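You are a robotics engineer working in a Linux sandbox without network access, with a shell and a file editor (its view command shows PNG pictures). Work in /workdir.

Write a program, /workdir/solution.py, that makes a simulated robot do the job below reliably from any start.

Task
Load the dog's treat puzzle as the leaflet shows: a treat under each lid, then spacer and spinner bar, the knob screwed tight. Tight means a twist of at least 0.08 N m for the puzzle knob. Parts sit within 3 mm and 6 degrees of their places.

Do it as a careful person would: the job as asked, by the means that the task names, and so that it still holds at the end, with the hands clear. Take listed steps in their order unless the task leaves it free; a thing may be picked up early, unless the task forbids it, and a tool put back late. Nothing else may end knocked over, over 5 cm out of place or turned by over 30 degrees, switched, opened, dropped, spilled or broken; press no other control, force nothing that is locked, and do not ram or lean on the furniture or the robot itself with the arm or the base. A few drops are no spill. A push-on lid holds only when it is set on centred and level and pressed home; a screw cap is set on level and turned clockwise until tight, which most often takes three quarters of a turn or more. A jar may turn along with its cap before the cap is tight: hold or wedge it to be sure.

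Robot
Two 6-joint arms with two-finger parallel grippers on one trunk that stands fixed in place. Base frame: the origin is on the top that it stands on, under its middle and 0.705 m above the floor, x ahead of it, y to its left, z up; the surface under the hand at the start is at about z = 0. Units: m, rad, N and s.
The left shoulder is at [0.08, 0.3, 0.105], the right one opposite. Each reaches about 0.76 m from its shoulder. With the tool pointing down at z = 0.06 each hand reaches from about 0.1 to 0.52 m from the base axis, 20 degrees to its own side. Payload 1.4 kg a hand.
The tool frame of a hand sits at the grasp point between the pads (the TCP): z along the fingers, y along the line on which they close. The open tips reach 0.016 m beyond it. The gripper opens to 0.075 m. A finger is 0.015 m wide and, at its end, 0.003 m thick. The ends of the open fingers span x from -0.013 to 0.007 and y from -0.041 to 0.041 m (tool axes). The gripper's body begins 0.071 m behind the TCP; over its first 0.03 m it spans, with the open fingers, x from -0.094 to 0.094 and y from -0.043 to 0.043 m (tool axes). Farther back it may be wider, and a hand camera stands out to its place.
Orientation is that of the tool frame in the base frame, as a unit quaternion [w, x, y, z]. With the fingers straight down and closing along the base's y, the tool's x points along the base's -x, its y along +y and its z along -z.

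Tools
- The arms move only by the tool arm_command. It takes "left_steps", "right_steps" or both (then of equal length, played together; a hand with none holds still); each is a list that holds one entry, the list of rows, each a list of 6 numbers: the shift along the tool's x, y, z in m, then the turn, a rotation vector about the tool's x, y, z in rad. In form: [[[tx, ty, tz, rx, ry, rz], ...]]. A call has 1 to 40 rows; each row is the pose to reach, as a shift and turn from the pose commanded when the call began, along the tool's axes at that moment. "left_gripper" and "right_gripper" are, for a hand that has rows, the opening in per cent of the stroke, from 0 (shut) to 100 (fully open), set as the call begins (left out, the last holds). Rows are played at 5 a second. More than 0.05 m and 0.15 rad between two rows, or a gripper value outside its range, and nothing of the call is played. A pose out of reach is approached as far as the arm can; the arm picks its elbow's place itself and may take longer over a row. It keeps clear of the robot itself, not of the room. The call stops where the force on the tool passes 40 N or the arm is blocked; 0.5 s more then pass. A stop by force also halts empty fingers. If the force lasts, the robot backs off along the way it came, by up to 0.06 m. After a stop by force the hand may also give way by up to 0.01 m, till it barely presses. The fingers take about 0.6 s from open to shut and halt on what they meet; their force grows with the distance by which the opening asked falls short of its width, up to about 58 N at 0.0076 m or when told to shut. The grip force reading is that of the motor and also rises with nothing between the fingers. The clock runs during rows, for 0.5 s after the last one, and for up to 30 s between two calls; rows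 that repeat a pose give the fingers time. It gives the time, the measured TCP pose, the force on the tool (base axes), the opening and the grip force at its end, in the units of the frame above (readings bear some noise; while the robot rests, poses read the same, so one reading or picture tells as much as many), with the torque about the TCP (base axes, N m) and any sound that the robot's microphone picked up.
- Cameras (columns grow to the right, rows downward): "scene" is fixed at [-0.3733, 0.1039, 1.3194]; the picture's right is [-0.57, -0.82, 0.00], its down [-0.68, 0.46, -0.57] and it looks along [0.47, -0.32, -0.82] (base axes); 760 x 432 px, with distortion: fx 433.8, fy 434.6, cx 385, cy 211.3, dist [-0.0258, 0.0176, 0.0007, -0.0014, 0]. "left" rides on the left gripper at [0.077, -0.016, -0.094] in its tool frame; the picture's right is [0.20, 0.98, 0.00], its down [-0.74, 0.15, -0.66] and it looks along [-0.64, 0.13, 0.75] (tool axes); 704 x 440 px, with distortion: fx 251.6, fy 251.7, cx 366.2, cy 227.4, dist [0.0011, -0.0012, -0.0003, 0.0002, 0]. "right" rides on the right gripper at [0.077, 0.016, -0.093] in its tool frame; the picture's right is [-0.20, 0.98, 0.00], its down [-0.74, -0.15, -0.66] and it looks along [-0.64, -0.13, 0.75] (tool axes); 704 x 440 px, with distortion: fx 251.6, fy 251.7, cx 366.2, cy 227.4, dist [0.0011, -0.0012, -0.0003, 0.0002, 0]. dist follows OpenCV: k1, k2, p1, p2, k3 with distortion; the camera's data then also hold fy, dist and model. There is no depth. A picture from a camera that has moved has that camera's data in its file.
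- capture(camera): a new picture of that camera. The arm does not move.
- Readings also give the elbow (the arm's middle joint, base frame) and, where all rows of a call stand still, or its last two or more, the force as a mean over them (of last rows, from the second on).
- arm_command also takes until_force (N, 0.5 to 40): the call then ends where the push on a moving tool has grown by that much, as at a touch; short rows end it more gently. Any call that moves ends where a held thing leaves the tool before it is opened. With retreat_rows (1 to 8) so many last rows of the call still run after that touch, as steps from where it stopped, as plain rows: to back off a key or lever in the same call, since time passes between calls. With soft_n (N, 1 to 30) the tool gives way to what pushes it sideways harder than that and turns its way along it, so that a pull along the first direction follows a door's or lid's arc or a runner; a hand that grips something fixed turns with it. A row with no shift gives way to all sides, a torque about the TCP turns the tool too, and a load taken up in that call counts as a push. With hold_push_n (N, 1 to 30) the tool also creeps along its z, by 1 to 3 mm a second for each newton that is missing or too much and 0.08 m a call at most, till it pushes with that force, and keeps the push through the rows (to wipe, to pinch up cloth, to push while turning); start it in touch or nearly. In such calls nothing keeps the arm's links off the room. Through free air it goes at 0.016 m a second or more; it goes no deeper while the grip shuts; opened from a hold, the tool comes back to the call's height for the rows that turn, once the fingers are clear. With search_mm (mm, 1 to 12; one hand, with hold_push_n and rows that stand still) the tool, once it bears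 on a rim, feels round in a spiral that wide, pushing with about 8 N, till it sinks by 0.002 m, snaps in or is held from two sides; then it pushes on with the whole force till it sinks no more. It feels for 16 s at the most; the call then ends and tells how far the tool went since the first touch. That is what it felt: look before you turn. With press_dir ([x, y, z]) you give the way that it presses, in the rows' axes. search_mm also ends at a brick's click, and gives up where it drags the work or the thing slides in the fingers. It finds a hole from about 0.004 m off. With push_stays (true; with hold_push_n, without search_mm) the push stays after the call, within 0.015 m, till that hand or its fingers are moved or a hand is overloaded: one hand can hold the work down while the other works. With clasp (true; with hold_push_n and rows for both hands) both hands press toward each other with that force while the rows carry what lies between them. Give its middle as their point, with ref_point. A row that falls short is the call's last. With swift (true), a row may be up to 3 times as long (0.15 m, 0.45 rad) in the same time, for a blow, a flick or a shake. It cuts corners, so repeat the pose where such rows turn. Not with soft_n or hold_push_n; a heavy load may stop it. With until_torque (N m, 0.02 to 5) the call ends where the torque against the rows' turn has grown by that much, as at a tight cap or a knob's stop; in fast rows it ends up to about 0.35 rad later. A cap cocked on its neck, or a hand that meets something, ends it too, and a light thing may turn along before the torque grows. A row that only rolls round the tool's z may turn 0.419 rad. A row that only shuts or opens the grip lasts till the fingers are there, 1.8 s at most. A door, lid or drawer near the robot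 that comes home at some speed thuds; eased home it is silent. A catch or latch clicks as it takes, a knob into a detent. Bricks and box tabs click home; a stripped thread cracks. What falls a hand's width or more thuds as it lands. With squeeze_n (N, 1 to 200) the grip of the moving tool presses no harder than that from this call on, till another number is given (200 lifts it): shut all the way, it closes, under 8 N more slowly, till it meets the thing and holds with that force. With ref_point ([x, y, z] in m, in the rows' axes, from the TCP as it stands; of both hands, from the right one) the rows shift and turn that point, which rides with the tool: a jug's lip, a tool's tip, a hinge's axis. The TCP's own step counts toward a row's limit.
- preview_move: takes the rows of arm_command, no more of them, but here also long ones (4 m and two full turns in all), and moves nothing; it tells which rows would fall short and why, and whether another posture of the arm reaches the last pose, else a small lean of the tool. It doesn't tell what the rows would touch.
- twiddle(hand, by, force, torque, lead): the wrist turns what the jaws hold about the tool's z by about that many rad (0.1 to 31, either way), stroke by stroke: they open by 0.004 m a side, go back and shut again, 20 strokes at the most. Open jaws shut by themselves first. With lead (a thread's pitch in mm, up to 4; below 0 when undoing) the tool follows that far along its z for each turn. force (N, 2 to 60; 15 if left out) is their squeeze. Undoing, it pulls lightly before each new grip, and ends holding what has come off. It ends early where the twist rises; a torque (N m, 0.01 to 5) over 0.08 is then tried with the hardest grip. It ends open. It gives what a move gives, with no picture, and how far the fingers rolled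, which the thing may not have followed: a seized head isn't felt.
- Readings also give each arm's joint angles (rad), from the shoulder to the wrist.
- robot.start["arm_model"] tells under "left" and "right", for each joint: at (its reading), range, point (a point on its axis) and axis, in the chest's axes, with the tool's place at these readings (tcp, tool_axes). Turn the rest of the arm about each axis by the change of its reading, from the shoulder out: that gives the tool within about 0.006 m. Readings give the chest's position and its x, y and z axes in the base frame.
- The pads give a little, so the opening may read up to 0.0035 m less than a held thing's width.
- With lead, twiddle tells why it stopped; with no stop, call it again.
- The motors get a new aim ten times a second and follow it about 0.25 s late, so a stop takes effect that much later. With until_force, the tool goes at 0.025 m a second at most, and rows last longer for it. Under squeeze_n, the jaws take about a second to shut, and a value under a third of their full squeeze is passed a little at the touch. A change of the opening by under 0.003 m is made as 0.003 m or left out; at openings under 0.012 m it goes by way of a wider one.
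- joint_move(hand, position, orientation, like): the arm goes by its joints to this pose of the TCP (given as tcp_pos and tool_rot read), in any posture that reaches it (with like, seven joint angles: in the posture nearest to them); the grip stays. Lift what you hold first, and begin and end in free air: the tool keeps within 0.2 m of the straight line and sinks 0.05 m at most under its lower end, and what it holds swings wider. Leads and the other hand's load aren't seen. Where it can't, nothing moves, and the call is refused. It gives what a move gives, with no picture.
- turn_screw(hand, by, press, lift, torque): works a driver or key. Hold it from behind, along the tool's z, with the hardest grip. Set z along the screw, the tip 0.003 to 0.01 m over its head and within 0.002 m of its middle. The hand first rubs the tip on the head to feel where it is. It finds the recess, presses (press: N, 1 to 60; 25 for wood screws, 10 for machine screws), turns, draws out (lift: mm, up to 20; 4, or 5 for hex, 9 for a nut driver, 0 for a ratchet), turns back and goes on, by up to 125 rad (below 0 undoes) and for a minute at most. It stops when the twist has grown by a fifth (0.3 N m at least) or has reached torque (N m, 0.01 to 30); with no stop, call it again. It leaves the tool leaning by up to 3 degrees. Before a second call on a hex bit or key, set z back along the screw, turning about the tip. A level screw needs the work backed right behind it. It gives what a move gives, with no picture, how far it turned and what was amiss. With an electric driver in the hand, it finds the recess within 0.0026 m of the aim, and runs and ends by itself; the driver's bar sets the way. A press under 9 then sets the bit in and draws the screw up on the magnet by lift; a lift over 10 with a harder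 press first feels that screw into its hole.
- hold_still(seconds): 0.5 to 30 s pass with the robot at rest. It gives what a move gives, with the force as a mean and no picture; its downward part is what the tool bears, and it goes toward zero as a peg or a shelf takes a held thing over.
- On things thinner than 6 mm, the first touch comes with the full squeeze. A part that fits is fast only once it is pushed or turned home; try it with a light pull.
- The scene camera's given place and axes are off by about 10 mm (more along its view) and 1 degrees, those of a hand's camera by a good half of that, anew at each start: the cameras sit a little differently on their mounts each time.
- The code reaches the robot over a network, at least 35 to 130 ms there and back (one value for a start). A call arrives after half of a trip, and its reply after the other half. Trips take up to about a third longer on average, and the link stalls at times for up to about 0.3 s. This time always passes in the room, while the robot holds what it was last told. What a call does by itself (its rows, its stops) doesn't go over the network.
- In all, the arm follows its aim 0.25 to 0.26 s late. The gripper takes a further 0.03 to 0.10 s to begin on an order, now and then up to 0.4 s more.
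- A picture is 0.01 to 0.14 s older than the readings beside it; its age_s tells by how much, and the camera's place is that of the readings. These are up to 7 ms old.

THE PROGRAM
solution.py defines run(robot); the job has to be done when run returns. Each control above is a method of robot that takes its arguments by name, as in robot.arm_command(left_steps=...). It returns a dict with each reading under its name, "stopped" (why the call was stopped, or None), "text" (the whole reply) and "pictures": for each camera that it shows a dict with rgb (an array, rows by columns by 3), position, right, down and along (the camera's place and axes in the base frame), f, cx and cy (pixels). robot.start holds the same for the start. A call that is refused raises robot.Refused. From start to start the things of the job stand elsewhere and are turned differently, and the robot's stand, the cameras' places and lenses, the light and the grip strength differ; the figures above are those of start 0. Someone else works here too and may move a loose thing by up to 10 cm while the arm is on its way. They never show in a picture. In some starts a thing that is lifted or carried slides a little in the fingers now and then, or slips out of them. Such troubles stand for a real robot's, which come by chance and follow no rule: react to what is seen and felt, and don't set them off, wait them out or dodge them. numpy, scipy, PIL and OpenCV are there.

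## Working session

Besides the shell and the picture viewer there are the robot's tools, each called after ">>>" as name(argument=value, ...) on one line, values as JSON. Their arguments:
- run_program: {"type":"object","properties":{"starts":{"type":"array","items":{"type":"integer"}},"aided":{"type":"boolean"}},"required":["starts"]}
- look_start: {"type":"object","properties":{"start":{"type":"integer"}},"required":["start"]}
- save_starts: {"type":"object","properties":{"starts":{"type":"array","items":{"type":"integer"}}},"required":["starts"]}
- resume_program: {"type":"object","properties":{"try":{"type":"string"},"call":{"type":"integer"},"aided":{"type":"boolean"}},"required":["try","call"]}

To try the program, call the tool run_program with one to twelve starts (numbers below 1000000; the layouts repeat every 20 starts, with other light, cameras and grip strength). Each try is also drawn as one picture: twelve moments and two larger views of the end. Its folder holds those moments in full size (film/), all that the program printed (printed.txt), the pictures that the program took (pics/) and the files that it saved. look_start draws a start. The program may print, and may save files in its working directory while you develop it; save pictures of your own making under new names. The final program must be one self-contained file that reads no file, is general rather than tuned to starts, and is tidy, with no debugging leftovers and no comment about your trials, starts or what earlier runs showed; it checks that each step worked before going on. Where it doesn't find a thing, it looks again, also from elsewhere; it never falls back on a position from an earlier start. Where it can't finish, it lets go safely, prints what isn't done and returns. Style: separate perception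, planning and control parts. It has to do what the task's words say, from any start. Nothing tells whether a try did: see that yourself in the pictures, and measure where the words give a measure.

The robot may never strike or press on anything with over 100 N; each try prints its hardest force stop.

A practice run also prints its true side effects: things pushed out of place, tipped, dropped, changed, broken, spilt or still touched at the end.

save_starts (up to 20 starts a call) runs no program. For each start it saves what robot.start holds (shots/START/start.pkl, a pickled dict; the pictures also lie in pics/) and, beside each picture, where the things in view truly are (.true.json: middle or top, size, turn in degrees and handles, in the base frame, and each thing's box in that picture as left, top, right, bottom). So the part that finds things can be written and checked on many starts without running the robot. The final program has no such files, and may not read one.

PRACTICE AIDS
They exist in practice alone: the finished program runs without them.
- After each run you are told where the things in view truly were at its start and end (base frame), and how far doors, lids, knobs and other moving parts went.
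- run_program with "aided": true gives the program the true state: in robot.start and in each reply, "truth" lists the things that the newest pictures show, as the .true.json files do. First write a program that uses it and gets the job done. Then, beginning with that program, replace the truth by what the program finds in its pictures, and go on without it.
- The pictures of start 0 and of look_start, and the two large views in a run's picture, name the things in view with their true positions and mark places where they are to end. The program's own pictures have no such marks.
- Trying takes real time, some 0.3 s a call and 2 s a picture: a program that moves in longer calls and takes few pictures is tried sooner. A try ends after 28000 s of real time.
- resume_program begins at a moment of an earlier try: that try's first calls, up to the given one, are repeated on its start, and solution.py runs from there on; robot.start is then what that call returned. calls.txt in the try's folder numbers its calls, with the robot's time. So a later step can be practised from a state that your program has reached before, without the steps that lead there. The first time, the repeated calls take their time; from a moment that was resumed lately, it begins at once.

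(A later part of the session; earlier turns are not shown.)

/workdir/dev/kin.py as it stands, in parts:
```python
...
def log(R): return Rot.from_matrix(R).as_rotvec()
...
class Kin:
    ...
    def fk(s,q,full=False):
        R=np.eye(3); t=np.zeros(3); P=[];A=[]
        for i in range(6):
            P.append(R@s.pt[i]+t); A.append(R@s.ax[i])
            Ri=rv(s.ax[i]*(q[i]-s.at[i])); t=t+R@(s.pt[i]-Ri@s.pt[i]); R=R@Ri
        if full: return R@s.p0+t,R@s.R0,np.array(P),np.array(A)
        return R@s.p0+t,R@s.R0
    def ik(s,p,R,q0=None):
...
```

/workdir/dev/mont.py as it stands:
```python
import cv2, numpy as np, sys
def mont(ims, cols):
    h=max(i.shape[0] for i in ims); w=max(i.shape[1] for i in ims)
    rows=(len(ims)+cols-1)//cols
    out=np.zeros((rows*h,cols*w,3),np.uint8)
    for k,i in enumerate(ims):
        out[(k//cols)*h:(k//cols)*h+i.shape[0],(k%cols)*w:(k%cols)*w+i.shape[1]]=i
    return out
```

>>> run_program(starts=[1,2,7], aided=true)

```text
start 1: the program ran to its end; ended at 92 s after 103 calls; force stops 0; side effects: none; picture: runs/003_start1/film.png
truly, at the start (base frame, m): round lid middle [0.397, 0.23, 0.027], turned -90.0 degrees; dog treat middle [0.292, -0.483, 0.018], turned -174.0 degrees; square lid middle [0.189, 0.372, 0.022], turned -165.0 degrees; dog treat middle [0.256, -0.288, 0.018], turned 148.0 degrees; triangular lid middle [0.32, 0.33, 0.027], turned 162.0 degrees; dog treat middle [0.312, -0.32, 0.018], turned -125.0 degrees; hexagonal lid middle [0.334, 0.424, 0.022], turned 173.0 degrees; dog treat middle [0.354, -0.392, 0.018], turned 51.0 degrees; wooden spacer middle [0.363, -0.259, 0.012], turned -3.0 degrees; spinner bar middle [0.467, 0.39, 0.017], turned 122.0 degrees; puzzle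 knob middle [0.532, -0.539, 0.011], turned 10.0 degrees; dog treat board middle [0.377, -0.405, 0.005], turned -90.0 degrees; treat puzzle middle [0.317, -0.06, 0.049], turned -90.0 degrees; puzzle leaflet middle [0.537, -0.06, 0.133], turned -90.0 degrees; puzzle lid board middle [0.377, 0.285, 0.005], turned -90.0 degrees; coffee pad middle [0.4, -0.625, 0.018], turned 0.0 degrees
truly, at the end (base frame, m): round lid middle [0.397, 0.23, 0.027], turned -90.0 degrees; dog treat middle [0.292, -0.483, 0.018], turned -174.0 degrees; square lid middle [0.189, 0.372, 0.022], turned -165.0 degrees; dog treat middle [0.256, -0.288, 0.018], turned 148.0 degrees; triangular lid middle [0.32, 0.33, 0.027], turned 162.0 degrees; dog treat middle [0.312, -0.32, 0.018], turned -125.0 degrees; hexagonal lid middle [0.334, 0.424, 0.022], turned 173.0 degrees; dog treat middle [0.354, -0.392, 0.018], turned 51.0 degrees; wooden spacer middle [0.363, -0.259, 0.012], turned -3.0 degrees; spinner bar middle [0.467, 0.39, 0.017], turned 122.0 degrees; puzzle knob middle [0.532, -0.539, 0.011], turned 10.0 degrees; puzzle lid board middle [0.377, 0.285, 0.005], turned -90.0 degrees; teal gym shorts middle [0.07, -0.733, 0.035], its own corners (two of the hem, then the upper outer ends) [[0.119, -0.744, 0.001], [0.114, -0.627, 0.001], [0.003, -0.614, 0.005], [-0.02, -0.762, 0.002]], the middle of its top edge [0.049, -0.656, 0.001], 18% lying open; coffee mill middle [0.29, -0.72, 0.083], turned -90.0 degrees; dog treat board middle [0.377, -0.405, 0.005], turned -90.0 degrees; coffee pad middle [0.4, -0.625, 0.018], turned 0.0 degrees
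truly, parts that move: coffee mill drawer slides from 0 (shut) to 75 (open) mm: 0 at the start, 0 to 0 on the way, 0 at the end
, 0.019, 0.018], 'yaw': -174.0, 'tilt': 0, 'foot_top_z': [0.009, 0.027]}, {'name': 'square lid', 'centre': [0.189, 0.372, 0.022], 'size': [0.046, 0.046, 0.035], 'yaw': -165.0, 'tilt': 15, 'foot_top_z': [-0.002, 0.047]}, {'name': 'dog treat', 'centre': [0.256, -0.288, 0.018], 'size': [0.019, 0.019, 0.018], 'yaw': 148.0, 'tilt': 0, 'foot_top_z': [0.009, 0.027]}, {'name': 'triangular lid', 'centre': [0.32, 0.33, 0.027], 'size': [0.071, 0.062, 0.035], 'yaw': 162.0, 'tilt': 0, 'foot_top_z': [0.009, 0.044]}, {'name': 'dog treat', 'centre': [0.312, -0.32, 0.018], 'size': [0.019, 0.019, 0.018], 'yaw': -125.0, 'tilt': 0, 'foot_top_z': [0.009, 0.027]}, {'name': 'hexagonal lid', 'centre': [0.334, 0.424, 0.022], 'size': [0.055, 0.048, 0.035], 'yaw': 173.0, 'tilt': 16, 'foot_top_z': [-0.002, 0.047]}, {'name': 'dog treat', 'centre': [0.354, -0.392, 0.018], 'size': [0.019, 0.019, 0.018], 'yaw': 51.0, 'tilt': 0, 'foot_top_z': [0.009, 0.027]}, {'name': 'wooden spacer', 'centre': [0.363, -0.259, 0.012], 'size': [0.024, 0.024, 0.036], 'yaw': -3.0, 'tilt': 90, 'foot_top_z': [-0.005, 0.028]}, {'name': 'spinner bar', 'centre': [0.467, 0.39, 0.017], 'size': [0.17, 0.026, 0.016], 'yaw': 122.0, 'tilt': 0, 'foot_top_z': [0.009, 0.025]}, {'name': 'puzzle knob', 'centre': [0.532, -0.539, 0.011], 'size': [0.029, 0.029, 0.016], 'yaw': 10.0, 'tilt': 36, 'foot_top_z': [-0.007, 0.03]}, {'name': 'treat puzzle', 'centre': [0.317, -0.06, 0.049], 'size': [0.24, 0.2, 0.097], 'yaw': -90.0, 'tilt': 0, 'foot_top_z': [0.0, 0.097]}, {'name': 'puzzle leaflet', 'centre': [0.537, -0.06, 0.133], 'size': [0.42, 0.193, 0.265], 'yaw': -90.0, 'tilt': 0, 'foot_top_z': [0.0, 0.265]}, {'name': 'teal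 gym shorts', 'centre': [0.07, -0.733, 0.035], 'corners': [[0.119, -0.612, 0.002], [-0.009, -0.614, 0.004], [0.03, -0.848, 0.001], [0.16, -0.802, 0.043]], 'top_z': 0.122, 'own_corners': [[0.119, -0.744, 0.001], [0.114, -0.627, 0.001], [0.003, -0.614, 0.005], [-0.02, -0.762, 0.002]], 'lies_open': 0.18, 'neck': [0.049, -0.656, 0.001]}, {'name': 'coffee mill drawer', 'centre': [0.268, -0.72, 0.032], 'handles': [[0.209, -0.72, 0.037]], 'moves': 'slides', 'axis': [-1.0, 0.0, 0.0], 'now': 0.0, 'shut_open': [0.0, 0.075]}, {'name': 'coffee mill', 'centre': [0.29, -0.72, 0.083], 'size': [0.14, 0.14, 0.166], 'yaw': -90.0, 'tilt': 0, 'foot_top_z': [0.0, 0.166]}], 'pictures': {}}
jm [0.31 0.3  0.14] [0.3108, 0.2995, 0.1386] 1.6000000000000085 6.2 time: 92.2|left_tcp_pos: [0.3108, 0.2995, 0.1386]|left_tool_rot: [0.046, 0.006,

start 2: the program ran to its end; ended at 94 s after 103 calls; force stops 0; side effects: none; picture: runs/003_start2/film.png
truly, at the start (base frame, m): round lid middle [0.397, 0.23, 0.027], turned -90.0 degrees; dog treat middle [0.231, -0.268, 0.009], turned -180.0 degrees; square lid middle [0.239, 0.382, 0.027], turned -31.0 degrees; dog treat middle [0.286, -0.497, 0.018], turned -154.0 degrees; triangular lid middle [0.338, 0.389, 0.027], turned -76.0 degrees; dog treat middle [0.304, -0.305, 0.018], turned -84.0 degrees; hexagonal lid middle [0.429, 0.371, 0.027], turned 73.0 degrees; dog treat middle [0.352, -0.39, 0.018], turned 27.0 degrees; wooden spacer middle [0.365, -0.248, 0.012], turned -4.0 degrees; spinner bar middle [0.515, 0.362, 0.017], turned -79.0 degrees; puzzle knob middle [0.342, -0.526, 0.017], turned 23.0 degrees; puzzle lid board middle [0.377, 0.285, 0.005], turned -90.0 degrees; dog treat board middle [0.377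, -0.405, 0.005], turned -90.0 degrees; treat puzzle middle [0.317, -0.06, 0.049], turned -90.0 degrees; puzzle leaflet middle [0.537, -0.06, 0.133], turned -90.0 degrees; coffee pad middle [0.4, -0.625, 0.018], turned 0.0 degrees
truly, at the end (base frame, m): round lid middle [0.397, 0.23, 0.027], turned -90.0 degrees; dog treat middle [0.231, -0.268, 0.009], turned -180.0 degrees; square lid middle [0.239, 0.382, 0.027], turned -31.0 degrees; dog treat middle [0.286, -0.497, 0.018], turned -154.0 degrees; triangular lid middle [0.338, 0.389, 0.027], turned -76.0 degrees; hexagonal lid middle [0.429, 0.371, 0.027], turned 73.0 degrees; dog treat middle [0.352, -0.39, 0.018], turned 27.0 degrees; spinner bar middle [0.515, 0.362, 0.017], turned -79.0 degrees; puzzle knob middle [0.342, -0.526, 0.017], turned 23.0 degrees; puzzle lid board middle [0.377, 0.285, 0.005], turned -90.0 degrees; coffee mill drawer middle [0.268, -0.72, 0.032], slid to 0.0 (shut 0.0, open 0.075); teal gym shorts middle [0.07, -0.733, 0.035], its own corners (two of the hem, then the upper outer ends) [[0.119, -0.744, 0.001], [0.114, -0.627, 0.001], [0.003, -0.614, 0.005], [-0.02, -0.762, 0.002]], the middle of its top edge [0.049, -0.656, 0.001], 18% lying open; dog treat board middle [0.377, -0.405, 0.005], turned -90.0 degrees; coffee mill middle [0.29, -0.72, 0.083], turned -90.0 degrees; coffee pad middle [0.4, -0.625, 0.018], turned 0.0 degrees; coffee pad middle [0.4, -0.625, 0.006], turned 0.0 degrees
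truly, parts that move: coffee mill drawer slides from 0 (shut) to 75 (open) mm: 0 at the start, 0 to 0 on the way, 0 at the end
 0.019, 0.018], 'yaw': -180.0, 'tilt': 0, 'foot_top_z': [0.0, 0.018]}, {'name': 'square lid', 'centre': [0.239, 0.382, 0.027], 'size': [0.046, 0.046, 0.035], 'yaw': -31.0, 'tilt': 0, 'foot_top_z': [0.009, 0.044]}, {'name': 'dog treat', 'centre': [0.286, -0.497, 0.018], 'size': [0.019, 0.019, 0.018], 'yaw': -154.0, 'tilt': 0, 'foot_top_z': [0.009, 0.027]}, {'name': 'triangular lid', 'centre': [0.338, 0.389, 0.027], 'size': [0.071, 0.062, 0.035], 'yaw': -76.0, 'tilt': 0, 'foot_top_z': [0.009, 0.044]}, {'name': 'dog treat', 'centre': [0.304, -0.305, 0.018], 'size': [0.019, 0.019, 0.018], 'yaw': -84.0, 'tilt': 0, 'foot_top_z': [0.009, 0.027]}, {'name': 'hexagonal lid', 'centre': [0.429, 0.371, 0.027], 'size': [0.055, 0.048, 0.035], 'yaw': 73.0, 'tilt': 0, 'foot_top_z': [0.009, 0.044]}, {'name': 'dog treat', 'centre': [0.352, -0.39, 0.018], 'size': [0.019, 0.019, 0.018], 'yaw': 27.0, 'tilt': 0, 'foot_top_z': [0.009, 0.027]}, {'name': 'wooden spacer', 'centre': [0.365, -0.248, 0.012], 'size': [0.024, 0.024, 0.036], 'yaw': -4.0, 'tilt': 90, 'foot_top_z': [-0.005, 0.028]}, {'name': 'spinner bar', 'centre': [0.515, 0.362, 0.017], 'size': [0.17, 0.026, 0.016], 'yaw': -79.0, 'tilt': 0, 'foot_top_z': [0.009, 0.025]}, {'name': 'puzzle knob', 'centre': [0.342, -0.526, 0.017], 'size': [0.029, 0.029, 0.016], 'yaw': 23.0, 'tilt': 0, 'foot_top_z': [0.009, 0.025]}, {'name': 'treat puzzle', 'centre': [0.317, -0.06, 0.049], 'size': [0.24, 0.2, 0.097], 'yaw': -90.0, 'tilt': 0, 'foot_top_z': [0.0, 0.097]}, {'name': 'puzzle leaflet', 'centre': [0.537, -0.06, 0.133], 'size': [0.42, 0.193, 0.265], 'yaw': -90.0, 'tilt': 0, 'foot_top_z': [0.0, 0.265]}, {'name': 'coffee mill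 drawer', 'centre': [0.268, -0.72, 0.032], 'handles': [[0.209, -0.72, 0.037]], 'moves': 'slides', 'axis': [-1.0, 0.0, 0.0], 'now': 0.0, 'shut_open': [0.0, 0.075]}, {'name': 'teal gym shorts', 'centre': [0.07, -0.733, 0.035], 'corners': [[0.119, -0.612, 0.002], [-0.009, -0.614, 0.004], [0.03, -0.848, 0.001], [0.16, -0.802, 0.043]], 'top_z': 0.122, 'own_corners': [[0.119, -0.744, 0.001], [0.114, -0.627, 0.001], [0.003, -0.614, 0.005], [-0.02, -0.762, 0.002]], 'lies_open': 0.18, 'neck': [0.049, -0.656, 0.001]}, {'name': 'dog treat board', 'centre': [0.377, -0.405, 0.005], 'size': [0.245, 0.34, 0.009], 'yaw': -90.0, 'tilt': 0, 'foot_top_z': [0.0, 0.009]}], 'pictures': {}}
jm [0.31 0.3  0.14] [0.3103, 0.2978, 0.1382] 1.5999999999999943 5.7 time: 93.6|left_tcp_pos: [0.3103, 0.2978, 0.1382]|left_tool_rot: [0.043, 0.008,

start 7: the program ran to its end; ended at 92 s after 103 calls; force stops 0; side effects: none; picture: runs/003_start7/film.png
truly, at the start (base frame, m): round lid middle [0.397, 0.23, 0.027], turned -90.0 degrees; dog treat middle [0.146, -0.243, 0.009], turned -108.0 degrees; square lid middle [0.191, 0.335, 0.022], turned 93.0 degrees; dog treat middle [0.238, -0.386, 0.018], turned 23.0 degrees; triangular lid middle [0.28, 0.261, 0.027], turned 119.0 degrees; dog treat middle [0.31, -0.349, 0.018], turned -113.0 degrees; hexagonal lid middle [0.38, 0.425, 0.022], turned -27.0 degrees; dog treat middle [0.33, -0.239, 0.009], turned 100.0 degrees; wooden spacer middle [0.362, -0.398, 0.027], turned 18.0 degrees; spinner bar middle [0.535, 0.343, 0.017], turned -75.0 degrees; puzzle knob middle [0.504, -0.436, 0.017], turned -165.0 degrees; puzzle lid board middle [0.377, 0.285, 0.005], turned -90.0 degrees; dog treat board middle [0.377,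 -0.405, 0.005], turned -90.0 degrees; treat puzzle middle [0.317, -0.06, 0.049], turned -90.0 degrees; puzzle leaflet middle [0.537, -0.06, 0.133], turned -90.0 degrees; coffee pad middle [0.4, -0.625, 0.018], turned 0.0 degrees
truly, at the end (base frame, m): round lid middle [0.397, 0.23, 0.027], turned -90.0 degrees; dog treat middle [0.146, -0.243, 0.009], turned -108.0 degrees; square lid middle [0.191, 0.335, 0.022], turned 93.0 degrees; dog treat middle [0.238, -0.386, 0.018], turned 23.0 degrees; triangular lid middle [0.28, 0.261, 0.027], turned 119.0 degrees; dog treat middle [0.31, -0.349, 0.018], turned -113.0 degrees; hexagonal lid middle [0.38, 0.425, 0.022], turned -27.0 degrees; dog treat middle [0.33, -0.239, 0.009], turned 100.0 degrees; wooden spacer middle [0.362, -0.398, 0.027], turned 18.0 degrees; spinner bar middle [0.535, 0.343, 0.017], turned -75.0 degrees; puzzle knob middle [0.504, -0.436, 0.017], turned -165.0 degrees; puzzle lid board middle [0.377, 0.285, 0.005], turned -90.0 degrees; dog treat board middle [0.377, -0.405, 0.005], turned -90.0 degrees; coffee mill drawer middle [0.268, -0.72, 0.032], slid to 0.0 (shut 0.0, open 0.075); coffee mill middle [0.29, -0.72, 0.083], turned -90.0 degrees; teal gym shorts middle [0.07, -0.733, 0.035], its own corners (two of the hem, then the upper outer ends) [[0.119, -0.744, 0.001], [0.114, -0.627, 0.001], [0.003, -0.614, 0.005], [-0.02, -0.762, 0.002]], the middle of its top edge [0.049, -0.656, 0.001], 18% lying open
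truly, parts that move: coffee mill drawer slides from 0 (shut) to 75 (open) mm: 0 at the start, 0 to 0 on the way, 0 at the end; coffee mill crank turns from 0 (shut) to 360 (open) degrees: 0 at the start, 0 to 0 on the way, 0 at the end
h': [{'name': 'round lid', 'centre': [0.397, 0.23, 0.027], 'size': [0.05, 0.05, 0.035], 'yaw': -90.0, 'tilt': 0, 'foot_top_z': [0.009, 0.044]}, {'name': 'dog treat', 'centre': [0.146, -0.243, 0.009], 'size': [0.019, 0.019, 0.018], 'yaw': -108.0, 'tilt': 0, 'foot_top_z': [0.0, 0.018]}, {'name': 'square lid', 'centre': [0.191, 0.335, 0.022], 'size': [0.046, 0.046, 0.035], 'yaw': 93.0, 'tilt': 18, 'foot_top_z': [-0.002, 0.046]}, {'name': 'dog treat', 'centre': [0.238, -0.386, 0.018], 'size': [0.019, 0.019, 0.018], 'yaw': 23.0, 'tilt': 0, 'foot_top_z': [0.009, 0.027]}, {'name': 'triangular lid', 'centre': [0.28, 0.261, 0.027], 'size': [0.071, 0.062, 0.035], 'yaw': 119.0, 'tilt': 0, 'foot_top_z': [0.009, 0.044]}, {'name': 'dog treat', 'centre': [0.31, -0.349, 0.018], 'size': [0.019, 0.019, 0.018], 'yaw': -113.0, 'tilt': 0, 'foot_top_z': [0.009, 0.027]}, {'name': 'hexagonal lid', 'centre': [0.38, 0.425, 0.022], 'size': [0.055, 0.048, 0.035], 'yaw': -27.0, 'tilt': 15, 'foot_top_z': [-0.003, 0.048]}, {'name': 'dog treat', 'centre': [0.33, -0.239, 0.009], 'size': [0.019, 0.019, 0.018], 'yaw': 100.0, 'tilt': 0, 'foot_top_z': [0.0, 0.018]}, {'name': 'wooden spacer', 'centre': [0.362, -0.398, 0.027], 'size': [0.024, 0.024, 0.036], 'yaw': 18.0, 'tilt': 0, 'foot_top_z': [0.009, 0.045]}, {'name': 'spinner bar', 'centre': [0.535, 0.343, 0.017], 'size': [0.17, 0.026, 0.016], 'yaw': -75.0, 'tilt': 0, 'foot_top_z': [0.009, 0.025]}, {'name': 'puzzle knob', 'centre': [0.504, -0.436, 0.017], 'size': [0.029, 0.029, 0.016], 'yaw': -165.0, 'tilt': 0, 'foot_top_z':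 [0.009, 0.025]}, {'name': 'treat puzzle', 'centre': [0.317, -0.06, 0.049], 'size': [0.24, 0.2, 0.097], 'yaw': -90.0, 'tilt': 0, 'foot_top_z': [0.0, 0.097]}, {'name': 'puzzle leaflet', 'centre': [0.537, -0.06, 0.133], 'size': [0.42, 0.193, 0.265], 'yaw': -90.0, 'tilt': 0, 'foot_top_z': [0.0, 0.265]}, {'name': 'dog treat board', 'centre': [0.377, -0.405, 0.005], 'size': [0.245, 0.34, 0.009], 'yaw': -90.0, 'tilt': 0, 'foot_top_z': [0.0, 0.009]}, {'name': 'coffee mill drawer', 'centre': [0.268, -0.72, 0.032], 'handles': [[0.209, -0.72, 0.037]], 'moves': 'slides', 'axis': [-1.0, 0.0, 0.0], 'now': 0.0, 'shut_open': [0.0, 0.075]}, {'name': 'coffee mill', 'centre': [0.29, -0.72, 0.083], 'size': [0.14, 0.14, 0.166], 'yaw': -90.0, 'tilt': 0, 'foot_top_z': [0.0, 0.166]}], 'pictures': {}}
jm [0.31 0.3  0.14] [0.31, 0.2996, 0.139] 1.6000000000000085 5.7 time: 92.4|left_tcp_pos: [0.31, 0.2996, 0.139]|left_tool_rot: [0.042, 0.006, 0.9
```

```bash
cd /workdir; ls -lt --full-time runs/*/log.pkl; cat runs/*_start1/printed.txt | cut -c1-600
```

```text
-rw-r--r-- 1 agent agent 33702080 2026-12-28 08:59:13.913546783 +0000 runs/003_start2/log.pkl
-rw-r--r-- 1 agent agent 33696487 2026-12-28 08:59:11.921546688 +0000 runs/003_start7/log.pkl
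-rw-r--r-- 1 agent agent 33699930 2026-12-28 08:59:09.533546574 +0000 runs/003_start1/log.pkl
-rw-r--r-- 1 agent agent 16776666 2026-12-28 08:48:39.025516432 +0000 runs/002_start0/log.pkl
dict_keys(['round lid', 'dog treat', 'square lid', 'triangular lid', 'hexagonal lid', 'wooden spacer', 'spinner bar', 'puzzle knob', 'dog treat board', 'treat puzzle', 'puzzle leaflet', 'puzzle lid board', 'coffee pad'])
jm [ 0.397 -0.295  0.152] [0.3994, -0.2948, 0.1511] 0.9 4.0 time: 0.9|left_tcp_pos: [0.2283, 0.5045, 0.1149]|left_tool_rot: [-0.003, -0.002,
{'stopped': None, 'text': 'right hand would fall short: row 2 (row 2: joint 4 at its end (1 is at the shoulder); short by 0.271 m and 0.0 rad; no clear posture reaches the last pose from here)', 'right hand would fall short': 'row 2 (row 2: joint 4 at its end (1 is at the shoulder); short by 0.271 m and 0.0 rad; no clear posture reaches the last pose from here)', 'truth': [{'name': 'round lid', 'centre': [0.397, 0.23, 0.027], 'size': [0.05, 0.05, 0.035], 'yaw': -90.0, 'tilt': 0, 'foot_top_z': [0.009, 0.044]}, {'name': 'dog treat', 'centre': [0.292, -0.483, 0.018], 'size': [0.019, 0.019, 0.018]
time: 44.5
left_tcp_pos: [0.2283, 0.5045, 0.1149]
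left_tool_rot: [-0.003, -0.002, 1.0, 0.0]
left_wrist_force: [0.5, 0.1, 0.6]
left_wrist_torque: [0.01, 0.03, 0.02]
left_gripper_width: 0.0749
left_finger_force: 0.0
left_joint angles: [-0.764, 0.091, 0.0, 1.772, 1.285, 1.576, -0.761]
left_elbow: [0.0919, 0.33, 0.3679]
right_tcp_pos: [0.2654, -0.0581, 0.0561]
right_tool_rot: [0.001, -0.368, 0.93, 0.007]
right_wrist_force: [-1.5, -1.9, 0.0]
right_wrist_torque: [0.02, 0.0, 0.04]
right_gripper_width: 0.0
right_finger_force: 37.7
right_joint angles: [0.848, 0.36, 0.0, 1.672, 1.1, 1.56, 0.093]
right_elbow: [0.135, -0.215, 0.3521]
right joints allow a turn about the tool's z of: [1.92, -2.269]
chest position: [0.0, 0.0002, 0.1051]
chest axes: [[1.0, 0.0, 0.0], [0.0, 1.0, 0.0], [0.0, 0.0, 1.0]]
stopped in row 7 (right hand): the force on the tool changed by as much as was asked; the commanded pose now lies on the row's line, as far along as the tool got
time: 45.6
left_tcp_pos: [0.2282, 0.5045, 0.1149]
left_tool_rot: [-0.003, -0.002, 1.0, 0.0]
left_wrist_force: [0.1, 0.0, -0.4]
left_mean force: [-0.19, 0.06, -0.04]
left_wrist_torque: [-0.01, -0.02, 0.0]
left_gripper_width: 0.0749
left_finger_force: 0.0
left_joint angles: [-0.764, 0.091, 0.0, 1.772, 1.285, 1.576, -0.761]
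left_elbow: [0.0919, 0.33, 0.3679]
right_tcp_pos: [0.2654, -0.0589, 0.0561]
right_tool_rot: [0.0, -0.369, 0.929, 0.004]
right_wrist_force: [-2.6, -4.2, -1.1]
right_mean force: [-2.44, -2.97, -0.54]
right_wrist_torque: [0.09, 0.05, -0.03]
right_gripper_width: 0.0
right_finger_force: 38.0
right_joint angles: [0.848, 0.361, 0.0, 1.672, 1.105, 1.564, 0.093]
right_elbow: [0.135, -0.215, 0.3521]
chest position: [0.0, 0.0002, 0.1051]
chest axes: [[1.0, 0.0, 0.0], [0.0, 1.0, 0.0], [0.0, 0.0, 1.0]]
jm [ 0.16 -0.5   0.14] [0.1603, -0.5038, 0.1399] 2.0 8.4 time: 48.6|left_tcp_pos: [0.2283, 0.5044, 0.1149]|left_tool_rot: [-0.003, -0.002
jm [0.228 0.504 0.145] [0.2287, 0.5044, 0.1443] 49.6 3.7 time: 49.6|left_tcp_pos: [0.2287, 0.5044, 0.1443]|left_tool_rot: [0.119, -0.003,
{'stopped': None, 'text': 'left hand would fall short: row 2 (row 2: joint 4 at its end (1 is at the shoulder); short by 0.296 m and 0.0 rad; no clear posture reaches the last pose from here)', 'left hand would fall short': 'row 2 (row 2: joint 4 at its end (1 is at the shoulder); short by 0.296 m and 0.0 rad; no clear posture reaches the last pose from here)', 'truth': [{'name': 'round lid', 'centre': [0.397, 0.23, 0.027], 'size': [0.05, 0.05, 0.035], 'yaw': -90.0, 'tilt': 0, 'foot_top_z': [0.009, 0.044]}, {'name': 'dog treat', 'centre': [0.292, -0.483, 0.018], 'size': [0.019, 0.019, 0.018], 
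jm [0.31 0.3  0.14] [0.3108, 0.2995, 0.1386] 1.6000000000000085 6.2 time: 92.2|left_tcp_pos: [0.3108, 0.2995, 0.1386]|left_tool_rot: [0.046, 0.006, 
```

```bash
cd /workdir; cat > dev/an1.py <<'EOF'
import sys,pickle; sys.path.insert(0,'/workdir/dev')
from kin import *
np.set_printoptions(linewidth=200,suppress=True,precision=1)
for s in [1,7]:
  st=pickle.load(open(f'/workdir/shots/{s}/start.pkl','rb'))
  L=pickle.load(open(f'/workdir/runs/003_start{s}/log.pkl','rb'))
  for side in (['right','left'] if s==1 else ['right']):
    k=Kin(st,side); print(s,side); prev=None
    for e in L:
        if e['side']!=side or 'pic' in e: continue
        r=e['r']; q=np.array(r[side+'_joint angles'])[k.J]
        qc,err=k.ik(*e['cmd'],q)
        p,R,P,A=k.fk(q,True); J=np.r_[np.cross(A,p-P).T,A.T]
        tau=J.T@np.r_[r[side+'_wrist_force'],r[side+'_wrist_torque']]
        if prev is not None and (side=='right' and s==1 or e['name']=='fric'): print(e['name'][:4],'dq',np.round((q-prev)*1e3).astype(int),'lag',(qc-q)*1e3,'tau',np.round(tau*100).astype(int),'fk',(p-r[side+'_tcp_pos'])*1e3)
        prev=q
EOF
python3 dev/an1.py
python3 -c "
import sys; sys.path.insert(0,'dev')
from mont import *
import pickle
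L=pickle.load(open('runs/003_start1/log.pkl','rb'))
P=[e for e in L if 'pic' in e]
print([(i,e['name'],e['side']) for i,e in enumerate(P)])
ims=[e['pic']['rgb'][:,:,::-1].copy() for e in P]
for i,im in enumerate(ims): cv2.putText(im,str(i),(10,30),0,1,(0,255,255),2)
cv2.imwrite('view/a.png',mont([ims[i] for i in [6,13,16,17,24,32]],2))
"
```

```text
1 right
rows dq [ 738  183 -180  134    8   -7] lag [ 0.9  4.7  0.6  3.4 -3.2 -5.4] tau [ 14 131 333 234  -1  -1] fk [ 0.  -0.2  0.2]
rows dq [  69    9   -9   45    0 -623] lag [ 6.9  7.1  0.8  5.9  0.6 -7.5] tau [-35  72 119  61   5  14] fk [0.1 0.1 0.4]
rows dq [-138   21   -1   11   -3 1234] lag [ -5.2 -13.5   1.3  -4.9  -3.9   8.6] tau [ 22 -18 -17  -2  -5   1] fk [-0.3  0.1 -0.2]
rows dq [  68 -372  188 -126    7 -607] lag [  1.8 -12.2   9.4  -4.5  -7.3  -9.4] tau [ -46  -75 -223 -146   22    4] fk [-0.1  0.4  0.2]
rows dq [ -4 112 178  25  -2 -12] lag [ 5.9  7.9  9.  10.9 -5.1  2.6] tau [  5 -65 -79 -18   1  12] fk [-0.2  0.1  0.4]
rows dq [  142   -17    45     5    -3 -1147] lag [  2.6 -10.7   5.1   0.4  -2.2 -11.7] tau [  33  -49 -153  -94    1   -5] fk [ 0.4  0.6 -0.1]
rows dq [-267    7  -10    8    1 2305] lag [ -8.1 -17.2  14.4  -7.5  -3.1   5.6] tau [ -25  -83 -260 -161  -14   23] fk [0.  0.2 0.2]
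rows dq [ 331 -105  105 -291   54 -954] lag [  0.9 -16.3  12.5  -9.9   1.8  -9.1] tau [-16  27 -19 -35   5  12] fk [ 0.1  0.  -0.2]
rows dq [-352 -206  230 -227 -122 -730] lag [-13.4 -11.3  16.3 -15.4 -14.2 -16.7] tau [  55  -38 -148  -95  -26    8] fk [0.1 0.2 0.1]
rows dq [ 153  550 -728  555   68  522] lag [-1.1  5.7  2.6 -1.6 -3.2  6.6] tau [-16  61 224 181  16 -12] fk [-0.3  0.1 -0.3]
fric dq [-26  38 -38  66 -57 -44] lag [ -7.1  -0.3   8.7  -3.6 -10.2 -13.4] tau [ 44 119 258 165 -14  15] fk [ 0.4 -0.1 -0.1]
fric dq [  7  -2  12 -26  15  14] lag [  1.9 -14.3  12.6  -9.6   6.8   4.6] tau [ 18  19  90  77 -10   3] fk [-0.4  0.5 -0. ]
fric dq [ 16 -10  14 -28  28  27] lag [  1.9 -20.3  14.6 -13.6  10.8   9.6] tau [-60  -2 -72 -70  31 -14] fk [0.  0.2 0.2]
fric dq [  8 -12  11 -19  20  22] lag [  1.9 -16.3  11.6 -10.6   6.8   3.6] tau [ -30  -38 -158 -129   10  -13] fk [ 0.   0.1 -0. ]
fric dq [  6  -7  10 -17  15  16] lag [  3.9 -17.3   9.6  -9.6   7.8   3.6] tau [ -15   -2 -135 -138    3    6] fk [-0.   0.1  0.2]
fric dq [  7  -9   9 -18  14  14] lag [  4.9 -16.3   8.6  -7.6   9.8   5.6] tau [  -3  -53 -204 -164    0   -8] fk [-0.   0.1  0.3]
fric dq [ 10  -5   1 -10  18  10] lag [  2.9 -19.3  15.6 -13.6   7.8  11.6] tau [  24  -96 -278 -206   -5   -6] fk [0.3 0.3 0.5]
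fric dq [-2 -4  9  0 -6 -1] lag [-3.1 -7.3 -1.3  2.4 -2.2 -3.4] tau [17 -5  2  5 -7 -3] fk [-0.2  0.3  0.2]
fric dq [ -8   2  -2   7 -14 -13] lag [-3.1 -1.3 -7.3 11.4 -4.2 -6.4] tau [ 26  21 -13 -34  -7   8] fk [-0.2  0.5  0.2]
fric dq [ -7   2  -7  21  -5 -12] lag [ -4.1   4.7  -8.3   6.4 -15.2 -10.4] tau [ 50  52 147 106 -22   8] fk [-0.  -0.2 -0.3]
fric dq [ -7   7 -15  19 -15 -19] lag [ -5.1   5.7  -1.3   3.4 -16.2  -7.4] tau [ -4  79 198 136   5   9] fk [ 0.2  0.4 -0.2]
fric dq [-11   3  -4  10 -25 -21] lag [-2.1 10.7 -5.3  9.4 -7.2 -2.4] tau [ 62  62 133  87 -30  19] fk [-0.   0.2  0.6]
fric dq [ -7   4   0   9 -14 -10] lag [ -3.1  14.7 -13.3  16.4  -9.2  -8.4] tau [ 10  45 126  91   2   5] fk [ 0.4  0.3 -0.2]
fric dq [-10  17 -22  30 -17 -18] lag [-1.1  5.7  0.7  2.4 -8.2 -6.4] tau [ -7 -14   1  10   7   3] fk [0.1 0.  0.4]
fric dq [ -4   0   1   8 -14 -12] lag [ -5.1  13.7  -8.3  10.4 -10.2 -10.4] tau [ 33 -54 -93 -51 -10  15] fk [-0.1 -0.4  0.3]
hold dq [ 0  2 -1  0  0  0] lag [ -5.1  11.7  -7.3  10.4 -10.2 -10.4] tau [ 41 -12  56  65 -16   6] fk [ 0.1 -0.1 -0. ]
rows dq [ 0  2  0  4 -2 -4] lag [-5.1  9.7 -7.3  6.4 -8.2 -6.4] tau [ 31  55 136  94  -6   6] fk [ 0.1  0.5 -0. ]
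rows dq [-1  0  0  0  0  0] lag [-4.1  9.7 -7.3  6.4 -8.2 -6.4] tau [  3 -29  18  40   0   3] fk [ 0.2  0.2 -0. ]
rows dq [123 -53 150 -37  45 147] lag [ -0.3 -19.4  16.  -11.8  10.9   5.4] tau [ -41  -83 -283 -198   12   -4] fk [-0.1 -0.1 -0.2]
rows dq [   4   -5  188 -199    0    4] lag [-4.3 -0.4  8.1 -6.9 10.9  1.4] tau [ -27  -84 -150  -68    9   -5] fk [0.  0.5 0.2]
touc dq [ -2   4  56 -69   0   0] lag [ -2.3  32.3  64.4 -87.   10.9   1.4] tau [ 1 10 70 57  1 -6] fk [0.3 0.4 0.2]
hold dq [0 1 0 5 4 0] lag [ -2.3  31.3  64.4 -92.    6.9   1.4] tau [-27  53 163 109   5  -3] fk [-0.  -0.2  0.1]
rows dq [  -5   -3 -246  270    0   -2] lag [  8.  -16.4  -6.2   5.4   6.9   8.7] tau [  -9   10 -142 -146   11   -7] fk [0.4 0.  0.2]
jm dq [-1950  -451   417   -82    16   -91] lag [  0.4 -13.8  11.9   0.6  -9.8  -6.6] tau [  26  -40 -184 -122  -14    9] fk [-0.1  0.2  0. ]
1 left
fric dq [-35  30 -26  65 -61 -63] lag [ -0.9  27.6 -41.4  25.4  -6.2  -9.8] tau [ 59   9  34  39 -13  15] fk [ 0.2  0.2 -0.6]
fric dq [  7   2  -6 -11  14  16] lag [  8.1   9.5 -19.3   4.3  11.8   6.2] tau [-13 213 331 279  11  -6] fk [-0.4 -0.4 -0.6]
fric dq [ 17  -2 -10 -16  33  28] lag [  7.1  -4.4   6.5 -11.6  10.8  10.2] tau [ -54  -61 -125 -118   12  -15] fk [ 0.3 -0.3  0.1]
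fric dq [  9   2   5 -19  14  19] lag [  6.1 -14.4   9.5  -8.6  12.8   7.2] tau [-54  17  56  65  22 -17] fk [-0.3 -0.3 -0.5]
fric dq [ 9 -2  0 -9 25 17] lag [  5.1 -20.4  17.5 -15.6   3.8   6.2] tau [ -42  -65 -122 -113   17  -11] fk [ 0.4  0.3 -0.2]
fric dq [  8  -9  21 -24  12  14] lag [  5.1 -19.4   4.6  -7.6   7.8   8.2] tau [  10 -121 -307 -312   -3   -8] fk [ 0.1  0.3 -0.3]
fric dq [  9  -8   9 -16  14  16] lag [  4.1 -19.4   3.6  -7.6   9.8   8.2] tau [-43 152 238 199   9 -12] fk [ 0.1 -0.2 -0.9]
fric dq [-3 -2  3  2 -2 -4] lag [-0.9 -9.4 -7.4  6.3 -4.2 -3.8] tau [  42 -216 -413 -379  -10   14] fk [-0.7  0.1  0. ]
fric dq [ -4   0  -1  12 -16 -14] lag [ -4.9  -1.5 -14.3  10.3  -4.2  -5.8] tau [  51  -87 -226 -231  -19   18] fk [ 0.1  0.3 -0.4]
fric dq [-10   2  -6  14 -15 -14] lag [ -2.9   4.5 -16.3  12.3  -5.2  -7.8] tau [  8 192 347 312  -2  11] fk [ 0.4 -0.  -0.6]
fric dq [ -7   8 -26  28 -16 -19] lag [-3.9  4.6  1.6  0.4 -5.2 -4.8] tau [ -8 157 281 253   6   8] fk [0.1 0.2 0. ]
fric dq [ -7   6  -7  16 -14 -12] lag [-4.9  6.6  0.6  0.4 -7.2 -8.8] tau [ 27 234 414 375  -5  11] fk [-0.1  0.1  0.1]
fric dq [ -7   3  -3   5 -16 -16] lag [-5.9 11.6 -4.3 11.3 -7.2 -8.8] tau [ 31  42 131 143  -4   6] fk [ 0.   0.1 -0.1]
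fric dq [ -7   7  -4  19 -10 -12] lag [ -6.9  12.5  -8.3   8.3 -13.2 -12.8] tau [ 19 168 265 225   1  13] fk [ 0.1  0.1 -0.4]
fric dq [-11  12 -10  16 -21 -19] lag [-3.9  8.6 -6.3  8.3 -8.2 -9.8] tau [ 61 193 349 323 -18  17] fk [0.4 0.6 0. ]
7 right
fric dq [-26  35 -38  66 -60 -49] lag [ -4.9  10.2 -11.9  14.4  -4.2  -6.1] tau [-18  13   2  -6  17   7] fk [-0.1  0.4 -0.2]
fric dq [  6   0   0 -14  18  20] lag [ 5.1 -5.8  4.1 -3.6  9.8  5.9] tau [ -18  -60 -129  -81    7  -12] fk [ 0.2  0.1 -0.3]
fric dq [ 19  -6  12 -24  30  31] lag [  2.1 -15.8   8.1 -11.6  11.8   6.9] tau [ -23 -115 -253 -164    5   -9] fk [-0.3  0.2 -0. ]
fric dq [  7  -8   7 -14  19  19] lag [  3.1 -15.8   9.1 -13.6   8.8   3.9] tau [ -49  -70 -203 -149   24  -10] fk [-0.3 -0.  -0.1]
fric dq [ 10 -11  12 -16  17  12] lag [  1.1 -12.8   5.1 -13.6   7.8   7.9] tau [-55   8   6   5  24 -20] fk [-0.2  0.1  0.4]
fric dq [  7  -2   0 -14  12  18] lag [  2.1 -18.8  13.1 -15.6  11.8   5.9] tau [ -15  -92 -221 -154    3   -6] fk [0.1 0.4 0.2]
fric dq [  9 -12  16 -17  20  14] lag [  1.1 -14.8   5.1 -14.6   7.8   7.9] tau [-26   8 -57 -62   6  -9] fk [-0.3  0.  -0.2]
fric dq [-4 -1  0 -2 -2 -2] lag [-2.9 -5.8 -2.9  3.4 -6.2 -6.1] tau [  16 -102 -273 -196   -1    2] fk [ 0.2  0.3 -0.1]
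fric dq [ -7   0   2   9 -16 -12] lag [ -3.9   2.2 -12.9  10.4  -6.2 -10.1] tau [ -6   1 -11 -19   8   9] fk [-0.2 -0.2 -0.2]
fric dq [-10   1 -12  17 -14 -16] lag [ -1.9   9.2  -8.9   9.4  -8.2 -10.1] tau [ 48  20  80  65 -19  17] fk [-0.   0.1 -0.4]
fric dq [ -5   2   0  10 -12 -19] lag [ -4.9  15.2 -16.9  15.4 -12.2  -7.1] tau [ 10 102 221 142   1   8] fk [ 0.1  0.1 -0.4]
fric dq [ -9   9  -7  16 -19 -14] lag [ -3.9  14.2 -17.9  15.4  -9.2  -9.1] tau [  7  83 202 134  -6  12] fk [ 0.1  0.4 -0.3]
fric dq [ -7   8 -11  16 -11 -17] lag [ -4.9  14.2 -14.9  15.4 -14.2  -8.1] tau [ 31  80 199 137 -14  12] fk [0.4 0.  0.4]
fric dq [-10   9 -12  17 -21 -16] lag [ -2.9  13.2 -10.9  14.4  -9.2  -8.1] tau [-15  32 139 112   9   4] fk [0.1 0.4 0.2]
fric dq [ -7  11 -10  19 -17 -14] lag [ -3.9  10.2  -8.9  11.4  -8.2 -10.1] tau [13 32 44 17 -8  7] fk [ 0.   0.  -0.2]
[(0, 'pic', 'right'), (1, 'pic', 'right'), (2, 'pic', 'right'), (3, 'pic', 'right'), (4, 'pic', 'right'), (5, 'pic', 'right'), (6, 'pic', 'right'), (7, 'pic', 'right'), (8, 'pic', 'right'), (9, 'pic', 'right'), (10, 'pic', 'right'), (11, 'fricpic', 'right'), (12, 'fricpic', 'right'), (13, 'fricpic', 'right'), (14, 'g30', 'right'), (15, 'g0', 'right'), (16, 'pre', 'right'), (17, 'touch', 'right'), (18, 'pic', 'right'), (19, 'pic', 'left'), (20, 'pic', 'left'), (21, 'pic', 'left'), (22, 'pic', 'left'), (23, 'pic', 'left'), (24, 'pic', 'left'), (25, 'pic', 'left'), (26, 'pic', 'left'), (27, 'pic', 'left'), (28, 'pic', 'left'), (29, 'pic', 'left'), (30, 'fricpic', 'left'), (31, 'fricpic', 'left'), (32, 'fricpic', 'left'), (33, 'g30', 'left'), (34, 'g0', 'left'), (35, 'pic', 'left')]
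```

View /workdir/view/a.png

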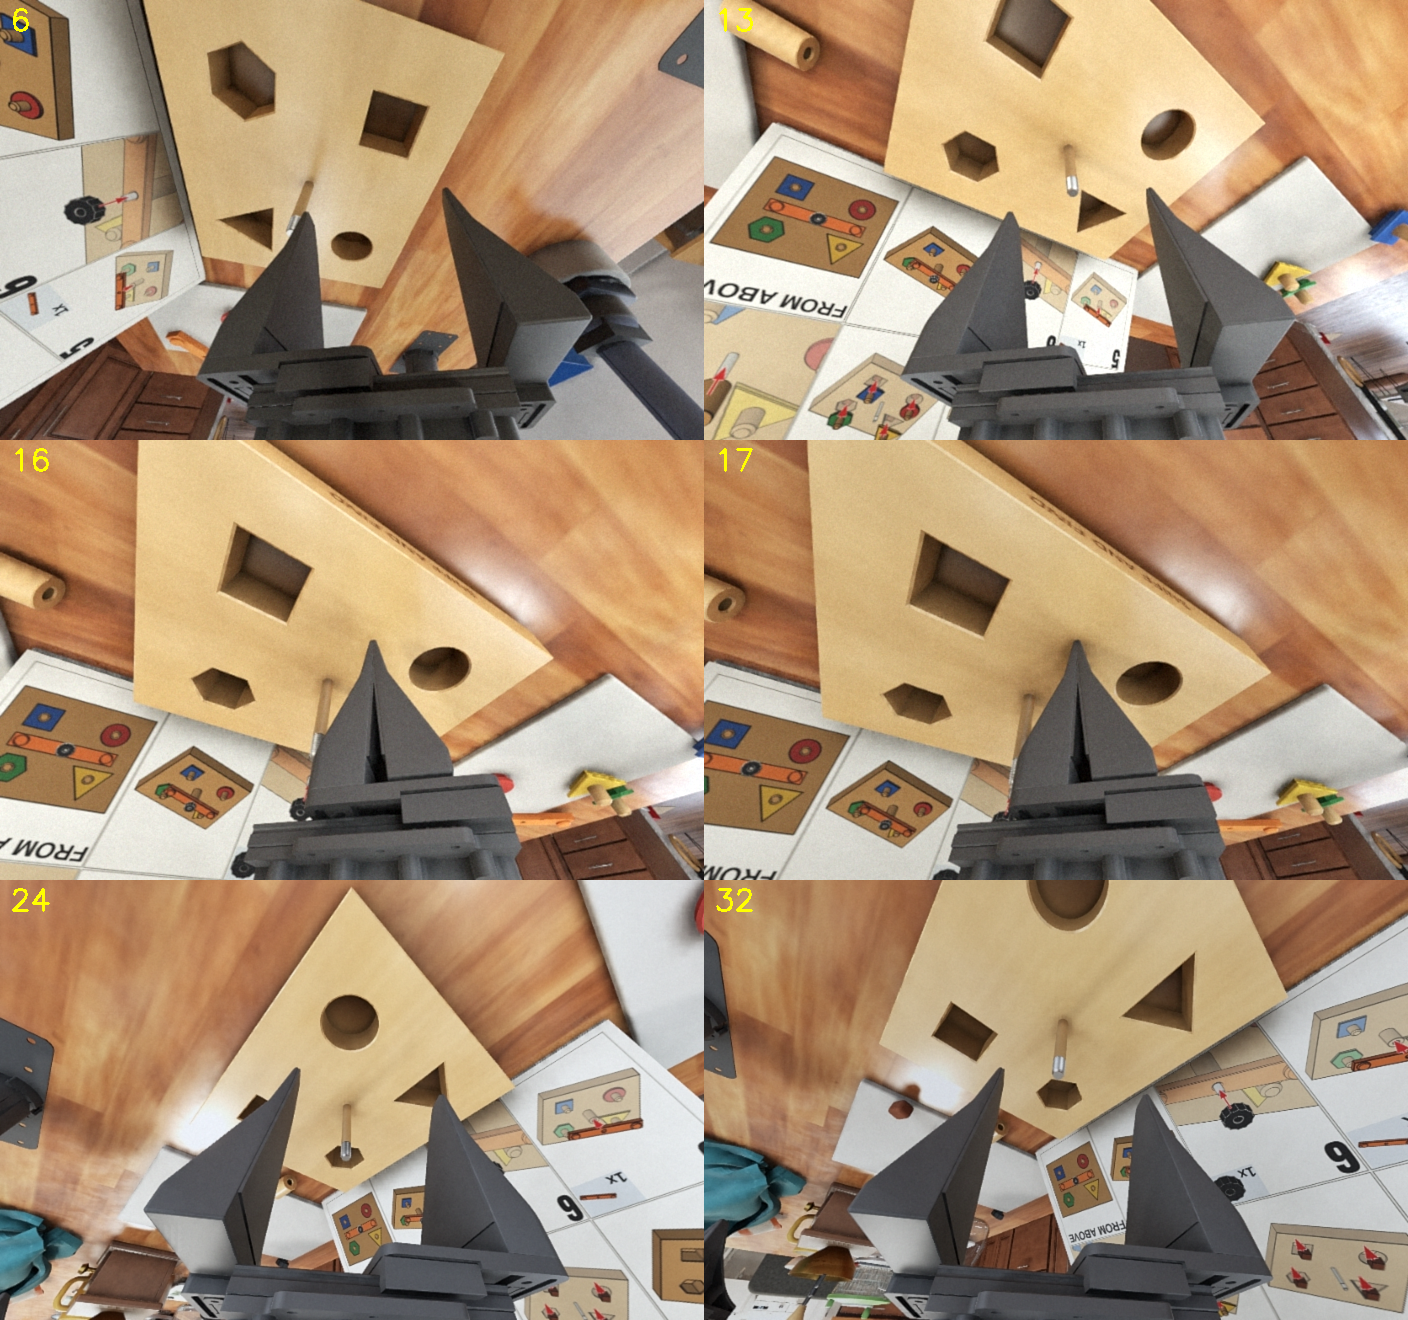

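```bash
cd /workdir; cat > dev/geo.py <<'EOF'
import sys,pickle,cv2; sys.path.insert(0,'/workdir/dev')
from kin import *
from mont import mont
np.set_printoptions(linewidth=200,suppress=True,precision=2)
class V:
    def __init__(s,pic):
        s.rgb=pic['rgb']; s.p=np.array(pic['position'],float); s.R=Rot.from_matrix(np.c_[pic['right'],pic['down'],pic['along']]).as_matrix()
        s.K=np.array([[pic['f'],0,pic['cx']],[0,pic['fy'],pic['cy']],[0,0,1]]); s.d=np.array(pic['dist'],float)
        s.lab=cv2.cvtColor(cv2.GaussianBlur(s.rgb.astype(np.float32)/255,(0,0),0.7),cv2.COLOR_RGB2Lab)
    def proj(s,P,R=None,p=None):
        R=s.R if R is None else R; p=s.p if p is None else p
        c=(P-p)@R; x=c[:,0]/c[:,2]; y=c[:,1]/c[:,2]; r2=x*x+y*y; k1,k2,p1,p2,k3=s.d
        f=1+k1*r2+k2*r2*r2
        return np.c_[(x*f+2*p1*x*y+p2*(r2+2*x*x))*s.K[0,0]+s.K[0,2],(y*f+p1*(r2+2*y*y)+2*p2*x*y)*s.K[1,1]+s.K[1,2]]
    def ray(s,uv):
        n=cv2.undistortPoints(np.asarray(uv,float).reshape(-1,1,2),s.K,s.d).reshape(-1,2)
        d=np.c_[n,np.ones(len(n))]@s.R.T; return d/np.linalg.norm(d,axis=1)[:,None]
    def plane(s,uv,z):
        d=s.ray(uv); return s.p+d*((z-s.p[2])/d[:,2])[:,None]
def ortho(v,c,z,half=0.2,res=0.0005):
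    g=np.arange(-half,half,res); X,Y=np.meshgrid(-g,-g,indexing='ij')
    uv=v.proj(np.c_[X.ravel()+c[0],Y.ravel()+c[1],np.full(X.size,z)]).astype(np.float32).reshape(len(g),len(g),2)
    return cv2.remap(v.rgb,uv[...,0],uv[...,1],cv2.INTER_CUBIC)
EOF
python3 - <<'EOF'
import sys; sys.path.insert(0,'/workdir/dev')
from geo import *
L=pickle.load(open('/workdir/runs/003_start1/log.pkl','rb'))
P=[e for e in L if 'pic' in e]
v=V(P[6]['pic'])
# pose from three corners and the post's foot
uv=np.array([[503,53],[380,288],[309,183]],float)
print(v.plane(uv,0.04))
for n,uv in dict(sq=[[372,90],[429,94],[410,158],[360,145]],hex=[[208,52],[242,40],[274,69],[275,105],[246,121],[211,95]],tri=[[218,221],[274,207],[272,248]],rnd=[[352,246]]).items():
    p=v.plane(uv,0.04); print(n,(p.mean(0)-[0.317,-0.06,0])*1e3,np.linalg.norm(p-p.mean(0),axis=1)*1e3)
ims=[]
for s,idx in [(1,[14,15,13]),(1,[32,33,34])]:
    for i in idx:
        im=P[i]['pic']['rgb'][160:440,120:620,::-1].astype(np.float32); ims.append(np.clip(255*(im/255)**0.6,0,255).astype(np.uint8))
        print(i,P[i]['r'][P[i]['side']+'_gripper_width'])
cv2.imwrite('/workdir/view/a.png',mont(ims,3))
EOF
```

```text
[[ 0.21 -0.18  0.04]
 [ 0.22  0.05  0.04]
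 [ 0.31 -0.07  0.04]]
sq [-55.14 -66.25  40.  ] [24.8  28.13 28.26 26.24]
hex [ 39.95 -66.34  40.  ] [21.22 21.32 21.36 20.63 23.21 23.18]
tri [35.3  50.77 40.  ] [31.4  30.88 29.05]
rnd [-54.73  52.95  40.  ] [0.]
14 0.0221
15 0.0
13 0.0749
32 0.0749
33 0.0229
34 0.0
```

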